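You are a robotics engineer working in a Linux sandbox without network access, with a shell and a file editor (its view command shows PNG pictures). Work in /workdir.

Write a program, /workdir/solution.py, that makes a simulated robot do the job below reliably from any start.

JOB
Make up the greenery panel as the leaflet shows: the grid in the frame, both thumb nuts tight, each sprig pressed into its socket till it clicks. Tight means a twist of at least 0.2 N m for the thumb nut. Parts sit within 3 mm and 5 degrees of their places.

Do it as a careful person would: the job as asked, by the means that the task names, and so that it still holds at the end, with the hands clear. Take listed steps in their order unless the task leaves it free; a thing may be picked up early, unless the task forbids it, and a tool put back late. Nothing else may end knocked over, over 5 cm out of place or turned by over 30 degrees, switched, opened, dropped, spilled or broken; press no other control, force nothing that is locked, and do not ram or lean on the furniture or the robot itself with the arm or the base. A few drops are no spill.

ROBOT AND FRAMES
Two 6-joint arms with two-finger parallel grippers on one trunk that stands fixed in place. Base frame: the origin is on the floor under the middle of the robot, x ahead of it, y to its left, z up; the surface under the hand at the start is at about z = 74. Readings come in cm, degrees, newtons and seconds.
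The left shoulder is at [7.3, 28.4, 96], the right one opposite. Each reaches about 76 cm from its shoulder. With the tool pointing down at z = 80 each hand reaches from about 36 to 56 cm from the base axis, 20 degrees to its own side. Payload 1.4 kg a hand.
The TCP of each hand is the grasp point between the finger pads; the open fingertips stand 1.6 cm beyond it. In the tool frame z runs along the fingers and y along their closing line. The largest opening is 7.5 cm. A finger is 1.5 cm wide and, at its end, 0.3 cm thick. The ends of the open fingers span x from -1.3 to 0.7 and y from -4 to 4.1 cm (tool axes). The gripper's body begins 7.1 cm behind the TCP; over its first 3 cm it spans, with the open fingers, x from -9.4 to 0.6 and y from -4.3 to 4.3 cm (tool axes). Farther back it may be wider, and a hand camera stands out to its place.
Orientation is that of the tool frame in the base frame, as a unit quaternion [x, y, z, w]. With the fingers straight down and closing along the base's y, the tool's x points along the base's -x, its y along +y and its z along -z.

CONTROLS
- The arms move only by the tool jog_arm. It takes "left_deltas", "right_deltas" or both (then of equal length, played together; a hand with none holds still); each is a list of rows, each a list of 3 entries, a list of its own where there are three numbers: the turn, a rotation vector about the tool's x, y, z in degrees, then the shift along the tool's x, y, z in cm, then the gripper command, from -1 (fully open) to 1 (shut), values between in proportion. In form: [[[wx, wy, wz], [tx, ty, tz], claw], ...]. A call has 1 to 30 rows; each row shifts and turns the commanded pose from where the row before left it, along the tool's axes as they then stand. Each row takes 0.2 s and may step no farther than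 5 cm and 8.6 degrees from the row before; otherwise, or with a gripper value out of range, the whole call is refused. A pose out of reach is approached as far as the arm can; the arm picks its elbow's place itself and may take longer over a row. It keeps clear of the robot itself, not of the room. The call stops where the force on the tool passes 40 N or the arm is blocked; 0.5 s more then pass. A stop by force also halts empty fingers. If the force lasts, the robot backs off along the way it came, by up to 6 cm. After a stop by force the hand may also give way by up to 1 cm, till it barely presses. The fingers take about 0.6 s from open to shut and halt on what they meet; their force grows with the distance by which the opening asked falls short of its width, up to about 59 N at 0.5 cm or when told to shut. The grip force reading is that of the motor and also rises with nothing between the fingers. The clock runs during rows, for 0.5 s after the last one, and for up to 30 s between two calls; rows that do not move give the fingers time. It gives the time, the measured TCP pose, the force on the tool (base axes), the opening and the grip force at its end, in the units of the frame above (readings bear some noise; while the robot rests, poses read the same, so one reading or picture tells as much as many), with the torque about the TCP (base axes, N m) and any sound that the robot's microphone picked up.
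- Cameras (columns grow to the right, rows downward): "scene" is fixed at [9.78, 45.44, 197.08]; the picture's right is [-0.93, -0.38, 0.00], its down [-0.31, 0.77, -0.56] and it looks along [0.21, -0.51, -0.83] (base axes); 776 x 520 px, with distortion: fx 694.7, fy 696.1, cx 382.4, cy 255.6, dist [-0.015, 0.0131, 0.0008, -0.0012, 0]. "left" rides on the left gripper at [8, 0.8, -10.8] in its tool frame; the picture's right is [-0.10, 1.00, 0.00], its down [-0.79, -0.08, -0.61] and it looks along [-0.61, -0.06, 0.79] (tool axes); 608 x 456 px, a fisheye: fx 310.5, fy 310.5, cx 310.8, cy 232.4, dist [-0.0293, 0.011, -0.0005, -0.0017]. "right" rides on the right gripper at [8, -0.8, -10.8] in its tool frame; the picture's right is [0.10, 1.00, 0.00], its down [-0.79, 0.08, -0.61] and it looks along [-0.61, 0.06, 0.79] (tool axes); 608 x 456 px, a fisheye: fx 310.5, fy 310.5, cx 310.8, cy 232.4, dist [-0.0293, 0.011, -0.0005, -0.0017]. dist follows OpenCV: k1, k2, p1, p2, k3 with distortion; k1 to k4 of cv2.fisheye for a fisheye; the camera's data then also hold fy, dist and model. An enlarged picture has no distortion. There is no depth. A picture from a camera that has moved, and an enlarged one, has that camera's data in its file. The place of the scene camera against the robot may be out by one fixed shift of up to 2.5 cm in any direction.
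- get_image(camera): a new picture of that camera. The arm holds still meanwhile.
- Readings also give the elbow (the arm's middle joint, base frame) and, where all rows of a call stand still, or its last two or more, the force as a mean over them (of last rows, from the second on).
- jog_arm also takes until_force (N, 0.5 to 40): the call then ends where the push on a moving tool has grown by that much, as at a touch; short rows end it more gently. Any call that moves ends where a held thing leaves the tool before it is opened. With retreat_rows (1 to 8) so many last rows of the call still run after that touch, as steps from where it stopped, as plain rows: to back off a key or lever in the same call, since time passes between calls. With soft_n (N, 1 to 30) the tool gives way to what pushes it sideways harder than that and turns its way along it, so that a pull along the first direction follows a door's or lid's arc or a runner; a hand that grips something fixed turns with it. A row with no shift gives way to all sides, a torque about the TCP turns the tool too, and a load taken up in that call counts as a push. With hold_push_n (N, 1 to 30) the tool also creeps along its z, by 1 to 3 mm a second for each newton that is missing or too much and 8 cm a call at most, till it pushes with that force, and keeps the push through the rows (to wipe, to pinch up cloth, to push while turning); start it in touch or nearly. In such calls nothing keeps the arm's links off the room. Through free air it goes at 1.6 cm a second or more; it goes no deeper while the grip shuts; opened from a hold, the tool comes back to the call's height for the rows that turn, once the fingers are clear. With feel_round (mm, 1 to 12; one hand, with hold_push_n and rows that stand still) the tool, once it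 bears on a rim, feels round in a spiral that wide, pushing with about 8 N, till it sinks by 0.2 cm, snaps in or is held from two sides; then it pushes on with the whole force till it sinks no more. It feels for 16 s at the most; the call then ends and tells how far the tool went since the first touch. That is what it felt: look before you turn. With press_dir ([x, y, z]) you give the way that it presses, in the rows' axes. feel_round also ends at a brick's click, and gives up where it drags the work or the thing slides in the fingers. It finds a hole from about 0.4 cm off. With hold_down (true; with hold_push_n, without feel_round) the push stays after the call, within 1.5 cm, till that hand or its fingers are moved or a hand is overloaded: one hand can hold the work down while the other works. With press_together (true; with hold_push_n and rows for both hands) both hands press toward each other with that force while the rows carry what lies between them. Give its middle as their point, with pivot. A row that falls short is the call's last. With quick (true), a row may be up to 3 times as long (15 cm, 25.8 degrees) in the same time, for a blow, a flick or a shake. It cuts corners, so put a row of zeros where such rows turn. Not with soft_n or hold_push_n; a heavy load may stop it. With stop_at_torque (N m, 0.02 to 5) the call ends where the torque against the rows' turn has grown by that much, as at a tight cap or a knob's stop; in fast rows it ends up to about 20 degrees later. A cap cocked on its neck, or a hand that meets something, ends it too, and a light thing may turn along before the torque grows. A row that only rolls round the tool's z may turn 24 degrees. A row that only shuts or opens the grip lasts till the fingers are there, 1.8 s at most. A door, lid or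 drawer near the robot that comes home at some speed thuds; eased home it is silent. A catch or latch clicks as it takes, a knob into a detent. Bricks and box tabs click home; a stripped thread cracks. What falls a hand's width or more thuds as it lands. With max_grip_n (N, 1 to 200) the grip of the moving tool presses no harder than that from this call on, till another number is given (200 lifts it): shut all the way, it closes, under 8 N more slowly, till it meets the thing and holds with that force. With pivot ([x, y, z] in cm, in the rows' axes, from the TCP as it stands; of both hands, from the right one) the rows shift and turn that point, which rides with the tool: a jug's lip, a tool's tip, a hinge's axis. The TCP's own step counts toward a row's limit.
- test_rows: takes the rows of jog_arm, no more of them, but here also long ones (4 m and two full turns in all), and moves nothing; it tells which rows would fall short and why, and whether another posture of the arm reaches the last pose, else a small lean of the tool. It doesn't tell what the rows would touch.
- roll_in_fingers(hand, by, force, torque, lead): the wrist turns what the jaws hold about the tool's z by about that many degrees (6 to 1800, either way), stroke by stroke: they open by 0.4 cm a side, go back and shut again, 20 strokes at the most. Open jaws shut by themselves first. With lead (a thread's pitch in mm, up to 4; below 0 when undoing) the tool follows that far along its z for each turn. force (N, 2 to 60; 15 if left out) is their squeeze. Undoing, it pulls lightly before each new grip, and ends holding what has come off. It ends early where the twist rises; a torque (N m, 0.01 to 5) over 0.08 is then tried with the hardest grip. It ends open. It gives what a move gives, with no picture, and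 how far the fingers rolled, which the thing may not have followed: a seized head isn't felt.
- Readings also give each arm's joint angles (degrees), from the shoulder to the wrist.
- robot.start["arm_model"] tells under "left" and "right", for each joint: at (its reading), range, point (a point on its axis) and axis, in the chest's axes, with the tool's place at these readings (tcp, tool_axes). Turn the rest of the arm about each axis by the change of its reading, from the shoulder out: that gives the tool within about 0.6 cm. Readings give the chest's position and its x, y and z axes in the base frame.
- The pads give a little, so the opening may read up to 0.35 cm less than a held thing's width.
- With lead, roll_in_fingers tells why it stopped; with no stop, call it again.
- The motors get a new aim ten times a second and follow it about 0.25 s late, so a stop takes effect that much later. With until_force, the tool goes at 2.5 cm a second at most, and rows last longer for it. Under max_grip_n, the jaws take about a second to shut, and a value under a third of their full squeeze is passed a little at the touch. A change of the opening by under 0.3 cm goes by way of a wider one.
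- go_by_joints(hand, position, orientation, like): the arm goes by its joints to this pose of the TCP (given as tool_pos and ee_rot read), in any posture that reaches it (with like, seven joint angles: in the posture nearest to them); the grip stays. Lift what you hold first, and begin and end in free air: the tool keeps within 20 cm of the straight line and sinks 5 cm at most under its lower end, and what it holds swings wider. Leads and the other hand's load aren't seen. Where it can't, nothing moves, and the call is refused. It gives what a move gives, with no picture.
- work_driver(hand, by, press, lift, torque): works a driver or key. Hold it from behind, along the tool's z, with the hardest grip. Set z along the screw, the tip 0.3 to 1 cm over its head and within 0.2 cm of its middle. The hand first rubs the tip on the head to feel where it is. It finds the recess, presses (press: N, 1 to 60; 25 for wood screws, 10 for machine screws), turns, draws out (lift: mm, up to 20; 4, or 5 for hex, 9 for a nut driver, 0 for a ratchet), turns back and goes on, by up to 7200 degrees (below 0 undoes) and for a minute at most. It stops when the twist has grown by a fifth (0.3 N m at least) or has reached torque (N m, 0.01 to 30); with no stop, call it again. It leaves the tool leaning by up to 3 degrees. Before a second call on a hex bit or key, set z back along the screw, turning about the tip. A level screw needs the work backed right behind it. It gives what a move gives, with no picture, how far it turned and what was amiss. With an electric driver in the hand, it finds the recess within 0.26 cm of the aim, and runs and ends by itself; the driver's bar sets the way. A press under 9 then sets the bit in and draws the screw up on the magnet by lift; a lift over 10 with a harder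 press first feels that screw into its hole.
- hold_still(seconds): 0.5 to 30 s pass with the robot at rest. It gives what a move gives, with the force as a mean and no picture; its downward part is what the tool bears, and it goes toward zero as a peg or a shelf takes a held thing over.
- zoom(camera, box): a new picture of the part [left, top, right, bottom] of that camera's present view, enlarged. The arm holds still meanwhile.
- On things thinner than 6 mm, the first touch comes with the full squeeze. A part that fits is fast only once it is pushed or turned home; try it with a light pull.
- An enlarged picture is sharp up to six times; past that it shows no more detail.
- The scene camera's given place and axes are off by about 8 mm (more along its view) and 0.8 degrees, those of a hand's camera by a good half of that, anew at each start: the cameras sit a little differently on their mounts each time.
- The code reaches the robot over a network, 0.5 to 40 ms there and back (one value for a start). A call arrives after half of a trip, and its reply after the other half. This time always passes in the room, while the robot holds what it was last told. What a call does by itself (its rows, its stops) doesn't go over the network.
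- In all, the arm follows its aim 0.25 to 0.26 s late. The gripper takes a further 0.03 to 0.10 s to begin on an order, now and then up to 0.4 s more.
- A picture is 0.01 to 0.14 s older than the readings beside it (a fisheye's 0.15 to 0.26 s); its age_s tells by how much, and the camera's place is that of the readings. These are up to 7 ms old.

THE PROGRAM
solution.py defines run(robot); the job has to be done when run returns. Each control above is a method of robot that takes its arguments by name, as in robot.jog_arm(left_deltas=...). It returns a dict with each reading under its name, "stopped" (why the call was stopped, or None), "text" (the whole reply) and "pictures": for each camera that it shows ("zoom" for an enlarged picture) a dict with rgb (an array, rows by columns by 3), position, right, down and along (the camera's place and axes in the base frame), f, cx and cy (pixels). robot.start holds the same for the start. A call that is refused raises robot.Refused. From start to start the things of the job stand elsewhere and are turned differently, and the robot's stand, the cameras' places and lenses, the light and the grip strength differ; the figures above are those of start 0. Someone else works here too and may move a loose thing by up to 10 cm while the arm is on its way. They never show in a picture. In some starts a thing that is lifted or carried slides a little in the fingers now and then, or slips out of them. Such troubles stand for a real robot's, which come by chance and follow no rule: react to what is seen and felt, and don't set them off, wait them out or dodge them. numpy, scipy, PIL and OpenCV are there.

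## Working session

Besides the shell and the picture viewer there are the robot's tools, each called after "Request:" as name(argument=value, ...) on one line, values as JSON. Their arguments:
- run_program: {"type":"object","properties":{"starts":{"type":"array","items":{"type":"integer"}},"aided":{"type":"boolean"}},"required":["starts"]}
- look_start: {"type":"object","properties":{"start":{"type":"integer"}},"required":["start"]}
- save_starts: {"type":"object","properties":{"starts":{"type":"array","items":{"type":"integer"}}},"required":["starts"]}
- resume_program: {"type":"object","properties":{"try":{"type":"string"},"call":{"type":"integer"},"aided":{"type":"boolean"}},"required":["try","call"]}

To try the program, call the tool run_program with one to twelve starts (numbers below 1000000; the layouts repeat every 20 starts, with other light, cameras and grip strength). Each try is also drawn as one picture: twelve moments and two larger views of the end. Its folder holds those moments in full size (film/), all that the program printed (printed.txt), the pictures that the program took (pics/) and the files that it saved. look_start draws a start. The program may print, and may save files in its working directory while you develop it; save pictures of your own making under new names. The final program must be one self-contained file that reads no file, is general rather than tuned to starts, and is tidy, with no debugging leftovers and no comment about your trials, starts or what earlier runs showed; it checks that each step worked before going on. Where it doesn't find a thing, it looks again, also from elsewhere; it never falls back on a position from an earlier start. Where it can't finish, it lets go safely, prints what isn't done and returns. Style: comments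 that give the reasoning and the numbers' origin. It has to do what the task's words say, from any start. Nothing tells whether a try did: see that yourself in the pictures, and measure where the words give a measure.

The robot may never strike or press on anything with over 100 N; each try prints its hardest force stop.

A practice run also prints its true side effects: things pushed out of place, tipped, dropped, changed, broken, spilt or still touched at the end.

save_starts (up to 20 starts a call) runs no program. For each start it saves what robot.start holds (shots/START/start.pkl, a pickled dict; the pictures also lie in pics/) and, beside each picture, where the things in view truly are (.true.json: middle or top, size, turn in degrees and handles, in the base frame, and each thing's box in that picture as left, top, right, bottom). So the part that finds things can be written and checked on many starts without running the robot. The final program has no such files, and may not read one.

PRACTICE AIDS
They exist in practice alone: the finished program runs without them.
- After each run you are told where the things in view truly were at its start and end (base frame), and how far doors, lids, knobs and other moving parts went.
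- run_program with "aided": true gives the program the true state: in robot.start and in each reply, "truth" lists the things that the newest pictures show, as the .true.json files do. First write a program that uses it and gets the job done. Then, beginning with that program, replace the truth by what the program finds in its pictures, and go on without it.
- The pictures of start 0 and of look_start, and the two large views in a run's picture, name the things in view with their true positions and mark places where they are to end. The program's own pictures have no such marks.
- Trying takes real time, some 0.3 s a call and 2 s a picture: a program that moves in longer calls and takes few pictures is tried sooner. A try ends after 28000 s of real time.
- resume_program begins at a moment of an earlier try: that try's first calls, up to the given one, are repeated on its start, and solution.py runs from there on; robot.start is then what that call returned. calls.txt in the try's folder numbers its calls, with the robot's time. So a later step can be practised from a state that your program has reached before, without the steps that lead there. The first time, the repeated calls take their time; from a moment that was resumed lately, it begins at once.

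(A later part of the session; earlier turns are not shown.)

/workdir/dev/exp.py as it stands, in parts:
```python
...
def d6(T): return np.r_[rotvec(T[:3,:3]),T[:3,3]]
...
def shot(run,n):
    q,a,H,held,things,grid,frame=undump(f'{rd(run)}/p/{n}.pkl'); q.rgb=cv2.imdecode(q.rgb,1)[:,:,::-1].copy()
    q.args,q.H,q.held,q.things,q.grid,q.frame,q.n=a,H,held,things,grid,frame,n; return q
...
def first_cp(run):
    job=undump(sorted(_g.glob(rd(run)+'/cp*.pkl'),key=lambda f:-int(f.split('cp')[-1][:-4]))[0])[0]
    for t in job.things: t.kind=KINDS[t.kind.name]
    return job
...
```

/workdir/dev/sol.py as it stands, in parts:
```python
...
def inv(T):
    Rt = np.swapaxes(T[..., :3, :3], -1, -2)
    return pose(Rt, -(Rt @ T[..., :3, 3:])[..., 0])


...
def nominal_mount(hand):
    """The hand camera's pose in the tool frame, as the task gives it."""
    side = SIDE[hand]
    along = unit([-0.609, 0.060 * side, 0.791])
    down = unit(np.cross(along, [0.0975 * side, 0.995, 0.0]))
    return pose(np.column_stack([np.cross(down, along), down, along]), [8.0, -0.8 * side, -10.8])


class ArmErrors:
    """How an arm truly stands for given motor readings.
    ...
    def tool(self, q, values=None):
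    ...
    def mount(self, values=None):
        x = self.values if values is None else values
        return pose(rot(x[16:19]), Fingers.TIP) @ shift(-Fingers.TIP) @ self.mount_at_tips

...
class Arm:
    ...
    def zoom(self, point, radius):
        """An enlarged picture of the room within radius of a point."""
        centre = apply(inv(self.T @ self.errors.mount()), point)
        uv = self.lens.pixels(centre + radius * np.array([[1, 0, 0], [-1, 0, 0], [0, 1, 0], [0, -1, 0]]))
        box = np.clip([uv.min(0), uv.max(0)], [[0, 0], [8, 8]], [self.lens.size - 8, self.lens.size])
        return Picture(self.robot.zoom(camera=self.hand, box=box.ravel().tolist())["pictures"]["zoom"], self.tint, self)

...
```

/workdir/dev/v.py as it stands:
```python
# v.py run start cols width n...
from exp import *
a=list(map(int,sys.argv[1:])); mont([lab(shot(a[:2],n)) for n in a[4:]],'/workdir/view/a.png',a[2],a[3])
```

View /workdir/view/a.png

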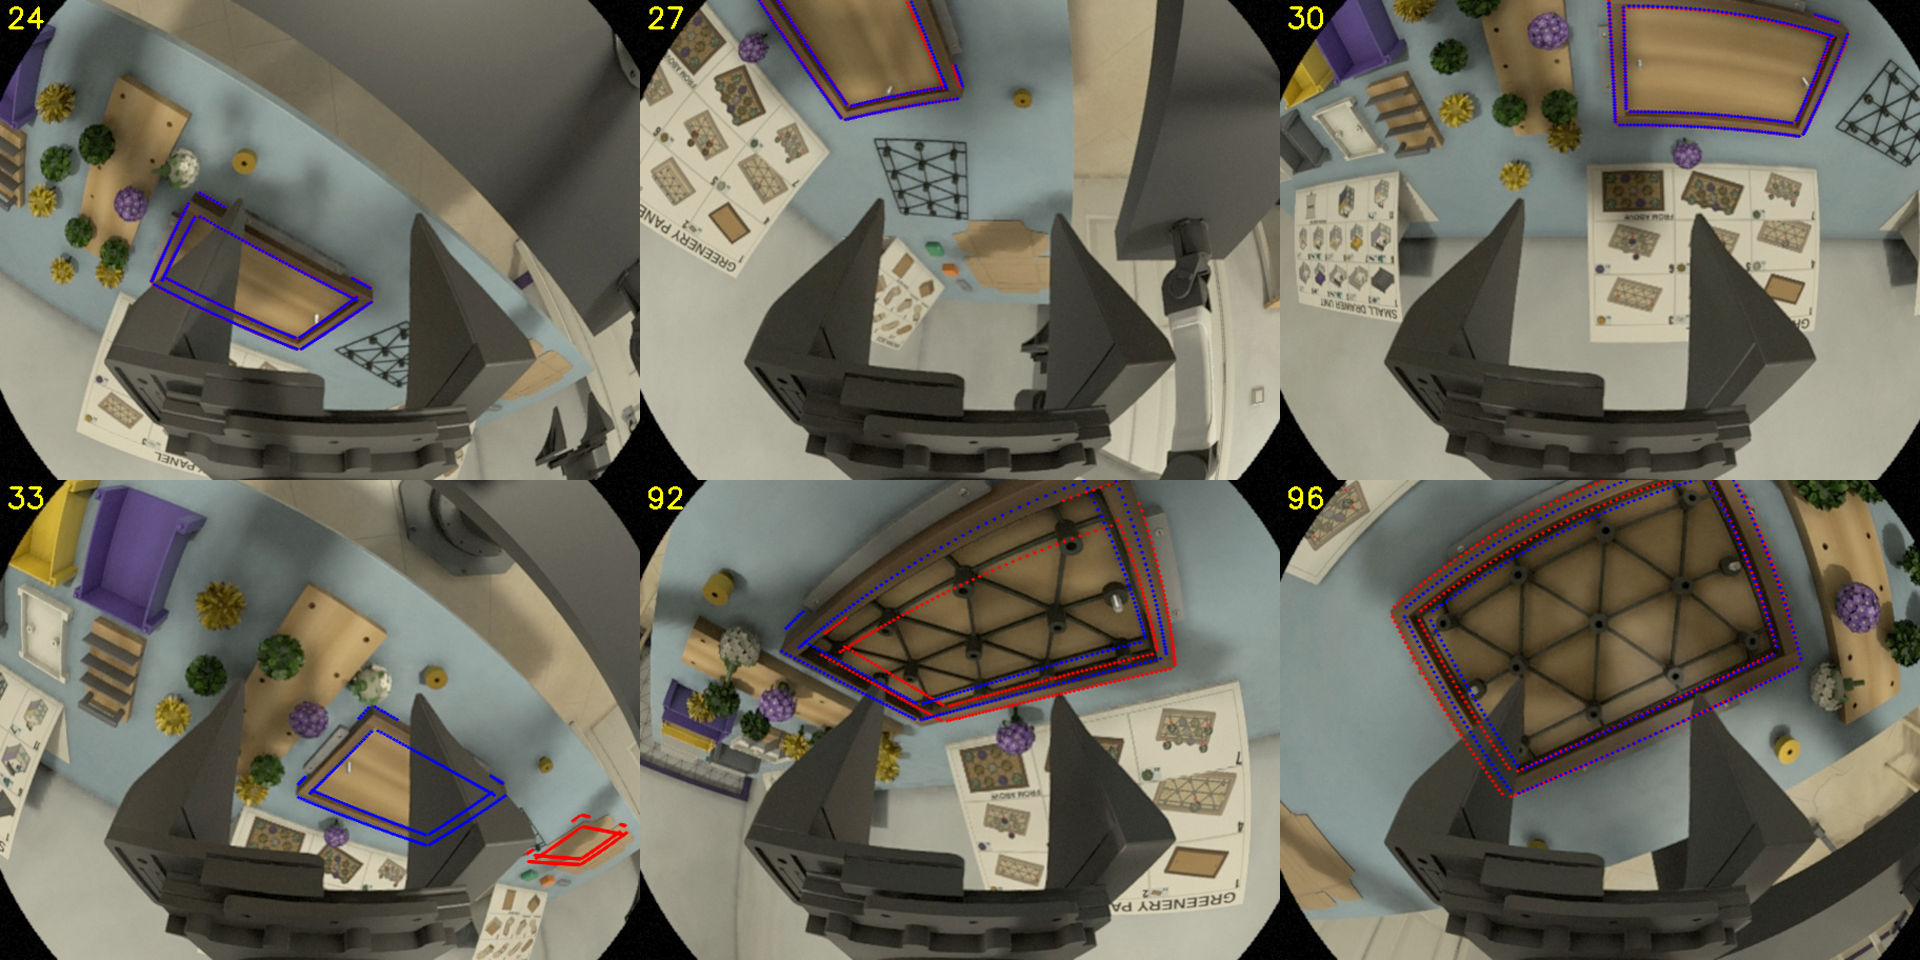

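```bash
cd /workdir/dev; cat > t14.py <<'E'
from exp import *
run=(24,36); job=first_cp(run); c=job.calibration
print(job.frame.place); 
for a in job.arms: print(a.hand,a.errors.values/ArmErrors.SPREAD)
for n in (45,48,51,54,58,89,103,190):
    p=shot(run,n); print(n,p.arm.hand,p.frame.place,p.q,p.arm.errors.values/ArmErrors.SPREAD)
R=job.arms[1]; p=shot(run,89)
for q,inc,i,w in c.sightings[R]:
    print(q,d6(inv(c.panels[i].T)@R.errors.tool(q)@R.errors.mount()@inc), d6(inv((p.grid,p.frame)[i].T)@p.arm.errors.tool(q)@p.arm.errors.mount()@inc))
print(R.errors.mount_at_tips, nominal_mount('right'))
E
python3 t14.py
```

```text
[50.03 -3.32 90.37]
left [-0.41  0.7  -0.24 -0.2  -0.71 -0.96  0.4  -0.16  0.41 -2.18  0.29 -1.92  0.12  0.52 -0.73 -0.36  0.78  0.15  0.02 -0.07 -0.69  0.37 -0.42]
right [ 0.68 -1.24 -0.52 -0.81  0.86 -0.89 -0.41 -0.15  0.75 -0.04 -0.41 -0.01  0.2  -0.52  0.73 -1.38  0.13 -0.2  -0.06 -0.54 -0.19  0.22  0.01]
45 left [50.03 -3.32 90.37] [  1.81  38.36  75.76  57.15 102.57  52.12] [-0.41  0.7  -0.24 -0.2  -0.71 -0.96  0.4  -0.16  0.41 -2.18  0.29 -1.92  0.12  0.52 -0.73 -0.36  0.78  0.15  0.02 -0.07 -0.69  0.37 -0.42]
48 left [50.03 -3.32 90.37] [ 49.62  52.61  56.1   60.59 118.67  68.61] [-0.41  0.7  -0.24 -0.2  -0.71 -0.96  0.4  -0.16  0.41 -2.18  0.29 -1.92  0.12  0.52 -0.73 -0.36  0.78  0.15  0.02 -0.07 -0.69  0.37 -0.42]
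51 left [50.03 -3.32 90.37] [ 16.54  53.16  64.35  56.7   46.24 -79.01] [-0.41  0.7  -0.24 -0.2  -0.71 -0.96  0.4  -0.16  0.41 -2.18  0.29 -1.92  0.12  0.52 -0.73 -0.36  0.78  0.15  0.02 -0.07 -0.69  0.37 -0.42]
54 left [50.03 -3.32 90.37] [ 35.36  54.37  47.28  65.25  83.58 -22.56] [-0.41  0.7  -0.24 -0.2  -0.71 -0.96  0.4  -0.16  0.41 -2.18  0.29 -1.92  0.12  0.52 -0.73 -0.36  0.78  0.15  0.02 -0.07 -0.69  0.37 -0.42]
58 left [50.06 -3.32 90.3 ] [ -4.25  43.59  82.78  38.89  79.69 -34.28] [-0.48  0.46 -0.11 -0.26 -0.73 -1.01  0.62 -0.02  0.48 -1.04  0.26 -2.19  0.15  0.53 -0.85 -0.56  0.5   0.77  0.05  0.35 -1.02  0.02  0.23]
89 right [50.06 -3.32 90.3 ] [ 44.61  54.86  50.64  76.18 117.65  85.88] [ 0.62 -1.25 -0.51 -0.8   0.88 -0.89 -0.45 -0.15  0.72 -0.01 -0.38  0.03  0.19 -0.53  0.85 -1.41  0.13 -0.25 -0.06 -0.55 -0.19  0.19  0.01]
103 right [50.06 -3.32 90.3 ] [  35.     63.15   45.92   74.82   87.9  -102.46] [ 0.62 -1.26 -0.51 -0.8   0.88 -0.89 -0.45 -0.15  0.71 -0.01 -0.38  0.04  0.19 -0.53  0.85 -1.41  0.13 -0.25 -0.06 -0.55 -0.19  0.19  0.01]
190 right [50.06 -3.32 90.3 ] [ 51.82  42.59  75.6   58.34 132.02  81.18] [ 0.62 -1.26 -0.51 -0.8   0.88 -0.89 -0.45 -0.15  0.71 -0.01 -0.38  0.04  0.19 -0.53  0.85 -1.41  0.13 -0.25 -0.06 -0.55 -0.19  0.19  0.01]
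[21.2  13.41 75.25 73.65 99.66 29.25] [-0.23  0.31 -0.16 -0.17  0.04  0.09] [-0.25  0.32 -0.2  -0.12  0.03  0.07]
[ 46.72  -1.66 111.1   70.5   89.9   16.45] [-0.16  0.19 -0.02 -0.02  0.07  0.05] [-0.17  0.18 -0.01 -0.02  0.07  0.04]
[ 42.69   7.96  82.86  66.73  79.24 -24.73] [ 1.13 -1.05  0.88  0.28 -0.56 -0.6 ] [ 1.11 -1.07  0.88  0.29 -0.57 -0.6 ]
[21.2  13.41 75.25 73.65 99.66 29.25] [ 0.43 -0.05  0.03  0.02 -0.01  0.06] [ 0.41 -0.04  0.03  0.01 -0.02  0.05]
[-17.25   7.33  84.47  62.19  80.25 -20.42] [ 1.66 -1.52  1.74 -0.95  0.51  0.69] [ 1.66 -1.5   1.74 -0.96  0.52  0.66]
[[  0.09  -0.79  -0.61   7.78]
 [  1.     0.07   0.06  -0.85]
 [ -0.    -0.61   0.79 -10.43]
 [  0.     0.     0.     1.  ]] [[  0.1   -0.79  -0.61   8.  ]
 [  1.     0.08   0.06  -0.8 ]
 [ -0.    -0.61   0.79 -10.8 ]
 [  0.     0.     0.     1.  ]]
```

```bash
cd /workdir; sed -n '84,96p' runs/024_start34/calls.txt | cut -c1-150; grep -l feel_round dev/*.py; cat > solution.py <<'E'
import cv2
def run(robot):
    Z=[[0,0,0],[0,0,0],1]
    print(robot.start['left_tool_pos'],robot.start['left_wrist_force'])
    for i in range(2):
        r=robot.jog_arm(left_deltas=[Z]*3,hold_push_n=4,feel_round=3)
        print(r['text'][:1500] if i==0 else [l for l in r['text'].splitlines() if not l.startswith(('right','chest'))])
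        cv2.imwrite(f'/workdir/view/f{i}.png',robot.get_image(camera='left')['pictures']['left']['rgb'][:,:,::-1])
E
```

```text
84 104.2 s jog_arm
85 105.6 s jog_arm
86 106.8 s jog_arm
87 106.8 s zoom
88 106.9 s zoom
89 106.9 s get_image
90 107.8 s jog_arm
91 108.5 s jog_arm
92 109.5 s jog_arm
93 110.6 s jog_arm
94 110.6 s zoom
95 110.6 s zoom
96 110.7 s get_image
```

Request:
resume_program(try="024_start34", call=93)

```text
start 34: the program ran to its end; ended at 133 s after 4 calls; force stops 0; side effects: green grid is still touched; picture: runs/025_start34/film.png
truly, at the start (base frame, cm): lattice grid middle [46.1, 26.2, 74.9], turned -106.0 degrees; thumb nut middle [30.0, 1.8, 75.0], turned 99.0 degrees; thumb nut middle [34.8, 7.7, 75.0], turned 103.0 degrees; boxwood sprig middle [53.3, -45.2, 76.7], turned -82.0 degrees; purple flower sprig middle [51.7, -26.5, 75.7], turned 117.0 degrees; yellow grass sprig middle [28.2, -22.7, 76.7], turned -20.0 degrees; boxwood sprig middle [61.4, -42.3, 76.7], turned -100.0 degrees; yellow grass sprig middle [44.5, -38.6, 76.7], turned -98.0 degrees; white flower sprig middle [30.8, -44.8, 76.7], turned 70.0 degrees; yellow grass sprig middle [73.9, -34.3, 76.7], turned -168.0 degrees; boxwood sprig middle [31.7, -36.3, 77.1], turned -90.0 degrees; yellow grass sprig middle [44.5, -44.9, 76.7], turned -97.0 degrees; purple flower sprig middle [38.8, -27.1, 76.7], turned -46.0 degrees; boxwood sprig middle [59.9, -27.2, 76.7], turned -50.0 degrees; sprig holder middle [45.2, -33.0, 74.8], turned -90.0 degrees; wall frame middle [49.2, -8.0, 75.3], turned -90.0 degrees
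truly, at the end (base frame, cm): lattice grid middle [49.4, -8.0, 75.8], turned -90.0 degrees; thumb nut middle [30.0, 1.8, 75.0], turned 99.0 degrees; thumb nut middle [34.8, 7.7, 75.0], turned 103.0 degrees; boxwood sprig middle [53.3, -45.2, 76.7], turned -82.0 degrees; purple flower sprig middle [51.7, -26.5, 75.7], turned 117.0 degrees; yellow grass sprig middle [28.2, -22.7, 76.7], turned -20.0 degrees; boxwood sprig middle [61.4, -42.3, 76.7], turned -100.0 degrees; yellow grass sprig middle [44.5, -38.6, 76.7], turned -98.0 degrees; white flower sprig middle [30.8, -44.8, 76.7], turned 70.0 degrees; yellow grass sprig middle [73.9, -34.3, 76.7], turned -168.0 degrees; boxwood sprig middle [31.7, -36.3, 77.1], turned -90.0 degrees; yellow grass sprig middle [44.5, -44.9, 76.7], turned -97.0 degrees; purple flower sprig middle [38.8, -27.1, 76.7], turned -46.0 degrees; boxwood sprig middle [59.9, -27.2, 76.7], turned -50.0 degrees; wall frame middle [49.3, -8.0, 75.3], turned -90.0 degrees; sprig holder middle [45.2, -33.0, 74.8], turned -90.0 degrees
truly, parts that move: brown box lid flap turns from 90 (shut) to 0 (open) degrees: 0 at the start, 0 to 0 on the way, 0 at the end; brown box right lid wing turns from 90 (shut) to 0 (open) degrees: 0 at the start, 0 to 0 on the way, 0 at the end
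[48.37, -9.02, 79.95] [2.2, -2.5, 0.2]
time_s: 115.9
left_tool_pos: [48.62, -9.11, 78.13]
left_ee_rot: [-0.01, 0.966, -0.021, 0.259]
left_wrist_force: [-1.6, 0.0, 1.4]
left_mean force: [-4.6, 2.04, 2.57]
left_moment: [-0.05, -0.11, 0.03]
left_finger_gap: 1.12
left_grasp_force: 51.6
left_joint angles: [45.2, 67.3, 0.0, 47.2, 42.0, 109.3, 42.4]
left_elbow: [24.6, 11.3, 106.19]
right_tool_pos: [23.83, -42.52, 95.89]
right_ee_rot: [0.427, 0.904, -0.002, -0.004]
right_wrist_force: [0.7, 0.0, 0.5]
right_mean force: [0.18, -0.14, 0.09]
right_moment: [0.01, -0.01, -0.02]
right_finger_gap: 7.5
right_grasp_force: 0.1
right_joint angles: [-37.4, -2.0, 0.0, 111.4, 71.0, 90.4, 13.1]
right_elbow: [6.9, -30.71, 122.42]
left joints allow a turn about the tool's z of: [160.0, -70.0]
the left tool went since the first touch: [0.09, -0.06, -1.44]
chest position: [0.01, -0.01, 95.99]
chest axes: [[1.0, 0.0, 0.0001], [0.0, 1.0, 0.0], [-0.0001, 0.0, 1.0]]
stopped in row 3 (left hand): it sank and bears again, or is held from two sides; the commanded pose is now the measured one
['time_s: 133.2', 'left_tool_pos: [48.52, -9.25, 78.02]', 'left_ee_rot: [-0.014, 0.965, -0.02, 0.26]', 'left_wrist_force: [1.5, -2.2, 7.1]', 'left_mean force: [-2.76, 1.02, 5.27]', 'left_moment: [0.12, 0.18, -0.02]', 'left_finger_gap: 1.12', 'left_grasp_force: 51.9', 'left_joint angles: [45.4, 67.4, 0.0, 47.2, 41.9, 109.6, 42.9]', 'left_elbow: [24.5, 11.18, 106.1]', "left joints allow a turn about the tool's z of: [160.0, -70.0]", 'the left tool went since the first touch: [0.01, -0.02, -0.05]']
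```

```bash
cd /workdir; cat > solution.py <<'E'
import cv2, numpy as np
from scipy.spatial.transform import Rotation
def run(robot):
    Z=[[0,0,0],[0,0,0],1]
    h='left' if robot.start['left_finger_gap']<5 else 'right'
    print(robot.start['time_s'],robot.start[h+'_tool_pos'],robot.start[h+'_wrist_force'])
    d=(-Rotation.from_quat(robot.start[h+'_ee_rot']).as_matrix()[2]).tolist()
    pic=lambda:robot.zoom(camera=h,box=[210,110,410,310])['pictures']['zoom']['rgb'][:,:,::-1]
    a=pic()
    r=robot.jog_arm(**{h+'_deltas':[Z]*2},hold_push_n=3 if h=='left' else 10,feel_round=4,press_dir=d)
    print([l for l in r['text'].splitlines() if not l.startswith(('right' if h=='left' else 'left','chest'))])
    cv2.imwrite(f'/workdir/view/f{h}.png',cv2.resize(np.hstack([a,pic()]),(1000,500)))
E
```

```text
(no output)
```

Request:
resume_program(try="023_start20", call=324)

```text
start 20: the program ran to its end; ended at 429 s after 3 calls; force stops 0; side effects: sprig purple1 is still touched; picture: runs/026_start20/film.png
truly, at the start (base frame, cm): lattice grid middle [33.5, 7.9, 74.9], turned 166.0 degrees; thumb nut middle [45.5, -8.5, 75.0], turned -46.0 degrees; boxwood sprig middle [19.3, -61.2, 76.7], turned 84.0 degrees; purple flower sprig middle [40.7, -46.1, 76.0], turned -112.0 degrees; yellow grass sprig middle [23.2, -24.4, 76.7], turned 147.0 degrees; boxwood sprig middle [43.3, -56.3, 77.1], turned -90.0 degrees; yellow grass sprig middle [43.0, -63.9, 76.7], turned 93.0 degrees; white flower sprig middle [17.7, -51.4, 76.7], turned -16.0 degrees; yellow grass sprig middle [55.3, -51.9, 76.7], turned 165.0 degrees; boxwood sprig middle [22.5, -35.9, 76.7], turned 11.0 degrees; yellow grass sprig middle [27.8, -68.5, 76.8], turned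 0.0 degrees; purple flower sprig middle [55.0, -61.3, 76.7], turned 136.0 degrees; boxwood sprig middle [53.0, -42.7, 76.7], turned -97.0 degrees; brown box lid flap middle [32.2, 25.0, 74.1], turned to 0.0 degrees (shut 90.0, open 0.0); sprig holder middle [35.2, -53.0, 74.8], turned -90.0 degrees; purple tier middle [25.7, -75.0, 76.5], turned -90.0 degrees
truly, at the end (base frame, cm): lattice grid middle [39.3, -28.0, 75.8], turned 90.0 degrees; thumb nut middle [52.9, -20.1, 75.0], turned -101.0 degrees; thumb nut middle [45.5, -8.5, 75.0], turned -46.0 degrees; boxwood sprig middle [19.3, -61.2, 76.7], turned 84.0 degrees; purple flower sprig middle [45.9, -25.3, 78.3], turned 123.0 degrees; yellow grass sprig middle [23.2, -24.4, 76.7], turned 147.0 degrees; boxwood sprig middle [43.3, -56.3, 77.1], turned -90.0 degrees; yellow grass sprig middle [43.0, -63.9, 76.7], turned 93.0 degrees; white flower sprig middle [17.7, -51.4, 76.7], turned -16.0 degrees; yellow grass sprig middle [55.3, -51.9, 76.7], turned 165.0 degrees; boxwood sprig middle [22.5, -35.9, 76.7], turned 11.0 degrees; yellow grass sprig middle [45.2, -31.4, 78.3], turned -73.0 degrees; purple flower sprig middle [55.0, -61.3, 76.7], turned 136.0 degrees; boxwood sprig middle [53.0, -42.7, 76.7], turned -97.0 degrees; wall frame middle [39.2, -28.0, 75.3], turned -90.0 degrees; brown box right back ear middle [21.5, 46.0, 74.1], turned to 0.0 degrees (shut 90.0, open 0.0)
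truly, parts that move: brown box lid flap turns from 90 (shut) to 0 (open) degrees: 0 at the start, 0 to 0 on the way, 0 at the end; brown box right lid wing turns from 90 (shut) to 0 (open) degrees: 0 at the start, 0 to 0 on the way, 0 at the end; brown box lid turns from 90 (shut) to 0 (open) degrees: 0 at the start, 0 to 0 on the way, 0 at the end; brown box left lid wing turns from 90 (shut) to 0 (open) degrees: 0 at the start, 0 to 0 on the way, 0 at the end; brown box left back ear turns from 90 (shut) to 0 (open) degrees: 0 at the start, 0 to 0 on the way, 0 at the end; brown box back wall turns from 90 (shut) to 0 (open) degrees: -0 at the start, -0 to -0 on the way, -0 at the end; brown box right back ear turns from 90 (shut) to 0 (open) degrees: 0 at the start, 0 to 0 on the way, 0 at the end
418.8 [45.0, -24.85, 79.87] [-3.4, 0.4, 6.4]
['time_s: 429.4', 'right_tool_pos: [45.34, -25.19, 78.69]', 'right_ee_rot: [0.313, 0.865, -0.168, 0.354]', 'right_wrist_force: [-1.4, -1.1, 1.0]', 'right_mean force: [-1.05, 0.28, 8.88]', 'right_moment: [-0.05, -0.01, -0.01]', 'right_finger_gap: 4.08', 'right_grasp_force: 34.9', 'right_joint angles: [19.0, 30.2, 0.0, 121.4, 4.0, 130.5, 49.6]', 'right_elbow: [20.4, -24.99, 118.81]', "right joints allow a turn about the tool's z of: [60.0, -170.0]", 'the right tool went since the first touch: [0.28, -0.29, -1.2]', 'stopped in row 2 (right hand): it sank and bears again, or is held from two sides; the commanded pose is now the measured one']
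```

Request:
resume_program(try="024_start39", call=202)

```text
start 39: the program ran to its end; ended at 295 s after 3 calls; force stops 0; side effects: green nut1 is still touched; picture: runs/027_start39/film.png
truly, at the start (base frame, cm): lattice grid middle [22.1, 48.7, 74.9], turned 40.0 degrees; thumb nut middle [23.7, 3.9, 75.0], turned 178.0 degrees; thumb nut middle [55.9, -18.3, 75.0], turned -75.0 degrees; boxwood sprig middle [51.9, -13.6, 77.1], turned -45.0 degrees; purple flower sprig middle [54.9, -1.3, 77.1], turned -45.0 degrees; yellow grass sprig middle [35.6, -11.2, 76.7], turned 52.0 degrees; boxwood sprig middle [66.6, -8.5, 76.7], turned 122.0 degrees; yellow grass sprig middle [59.5, -5.9, 77.1], turned -45.0 degrees; white flower sprig middle [74.2, 13.3, 76.7], turned 89.0 degrees; yellow grass sprig middle [40.3, -2.0, 76.7], turned 33.0 degrees; boxwood sprig middle [41.6, -16.1, 76.7], turned -74.0 degrees; yellow grass sprig middle [61.4, -14.2, 76.7], turned 33.0 degrees; purple flower sprig middle [32.2, -0.3, 76.7], turned 176.0 degrees; boxwood sprig middle [73.3, -2.0, 76.7], turned 32.0 degrees; wall frame middle [40.4, 15.0, 75.3], turned -45.0 degrees; leaflet middle [58.3, 38.5, 87.3], turned -38.0 degrees
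truly, at the end (base frame, cm): lattice grid middle [40.3, 15.0, 75.8], turned -45.0 degrees; thumb nut middle [48.2, 7.1, 77.3], turned -121.0 degrees; thumb nut middle [55.9, -18.3, 75.0], turned -75.0 degrees; boxwood sprig middle [51.9, -13.6, 77.1], turned -45.0 degrees; purple flower sprig middle [54.9, -1.3, 77.1], turned -45.0 degrees; yellow grass sprig middle [35.6, -11.2, 76.7], turned 52.0 degrees; boxwood sprig middle [66.6, -8.5, 76.7], turned 122.0 degrees; yellow grass sprig middle [59.5, -5.9, 77.1], turned -45.0 degrees; white flower sprig middle [74.2, 13.3, 76.7], turned 89.0 degrees; yellow grass sprig middle [40.3, -2.0, 76.7], turned 33.0 degrees; boxwood sprig middle [41.6, -16.1, 76.7], turned -74.0 degrees; yellow grass sprig middle [61.4, -14.2, 76.7], turned 33.0 degrees; purple flower sprig middle [32.2, -0.3, 76.7], turned 176.0 degrees; boxwood sprig middle [73.3, -2.0, 76.7], turned 32.0 degrees; wall frame middle [40.3, 15.0, 75.3], turned -45.0 degrees; sprig holder middle [55.3, -5.5, 74.8], turned -45.0 degrees
278.5 [48.19, 6.8, 79.08] [0.7, -0.3, 6.5]
['time_s: 295.2', 'left_tool_pos: [47.77, 6.65, 78.61]', 'left_ee_rot: [0.24, 0.963, -0.048, 0.115]', 'left_wrist_force: [2.7, 0.9, 7.3]', 'left_mean force: [-0.03, 0.29, 4.0]', 'left_moment: [-0.12, 0.02, 0.01]', 'left_finger_gap: 2.4', 'left_grasp_force: 36.7', 'left_joint angles: [28.5, 51.8, 0.0, 73.6, 40.4, 88.0, 0.7]', 'left_elbow: [26.03, 19.21, 112.31]', "left joints allow a turn about the tool's z of: [120.0, -120.0]", 'the left tool went since the first touch: [-0.33, 0.03, -0.43]']
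```

```bash
cd /workdir; python3 -c "
import cv2,numpy as np
cv2.imwrite('view/a.png',np.vstack([cv2.imread('view/fleft.png'),cv2.imread('view/fright.png')]))"
```

```text
(no output)
```

View /workdir/view/a.png

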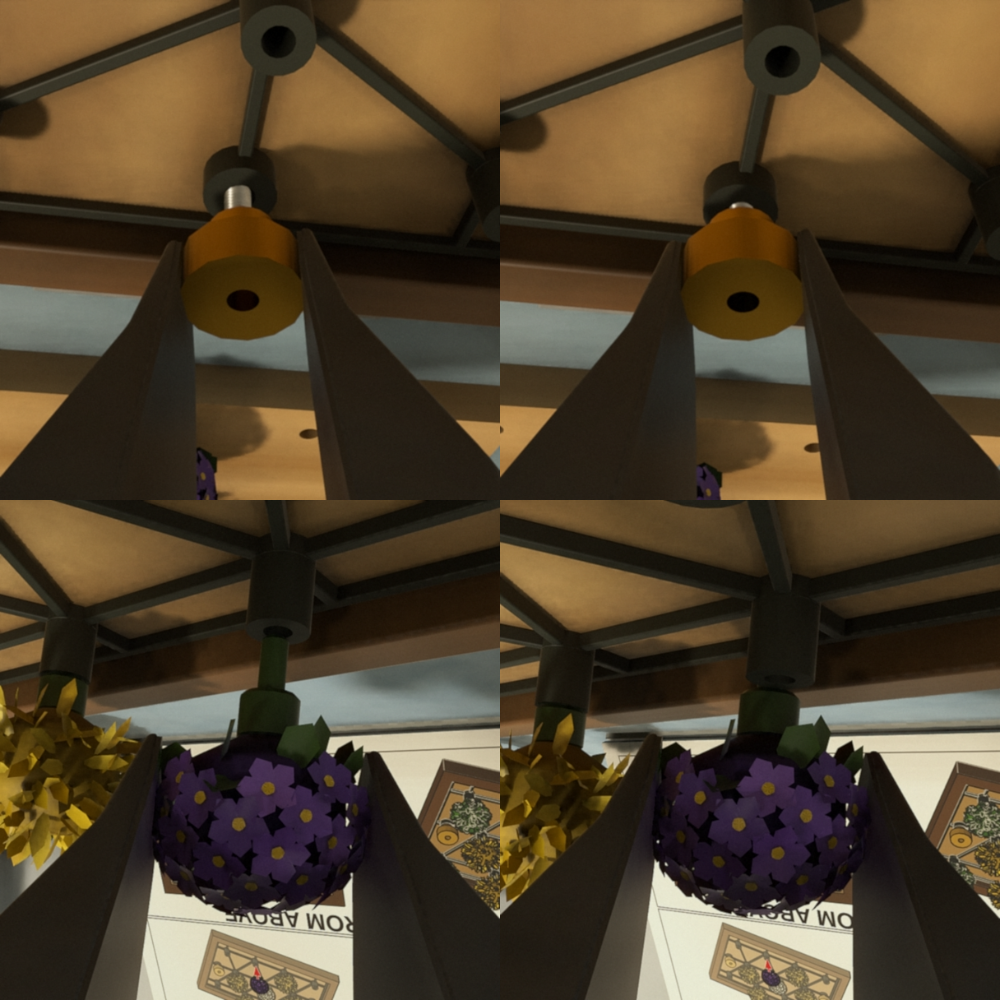

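```bash
cd /workdir/dev; cat path.py; ls ../runs/024_start39/film; python3 v.py 24 39 4 480 45 59 68 76 90 97 105 128 364 368 407 410
```

```text
# path.py run start cp a b: replay the travel between two pictures
from exp import *
r,s,cp,a,b=map(int,sys.argv[1:]); run=(r,s)
job,left,_=undump(rd(run)+f'/cp{cp}.pkl')
p,q=shot(run,a),shot(run,b)
arm=job.arms[p.arm.hand=='right']; job.busy=arm; arm.errors=p.arm.errors
class Done(Exception): pass
def follow(path,*a,**k):
    path=np.array(path); c=job.clearance(arm,path,arm.gap); P,room=hand_points(arm.hand,arm.gap)
    for T,cc in zip(path,c):
        i=(job.room.distance(apply(T,P))-room).argmin()
        print('  ',T[:3,3],inverse(arm.hand,arm.errors.reading(T)).round(),round(cc,1),P[i],apply(T,P[i]))
    raise Done
arm.follow=follow; sol.log=lambda *a:None
arm.q=p.arm.q; arm.gap=q.arm.gap; job.things=q.things
try: job.travel(arm,q.arm.T)
except Done: pass
00_0s.png
01_36s.png
02_84s.png
03_107s.png
04_151s.png
05_214s.png
06_300s.png
07_429s.png
08_588s.png
09_696s.png
10_822s.png
11_955s.png
```

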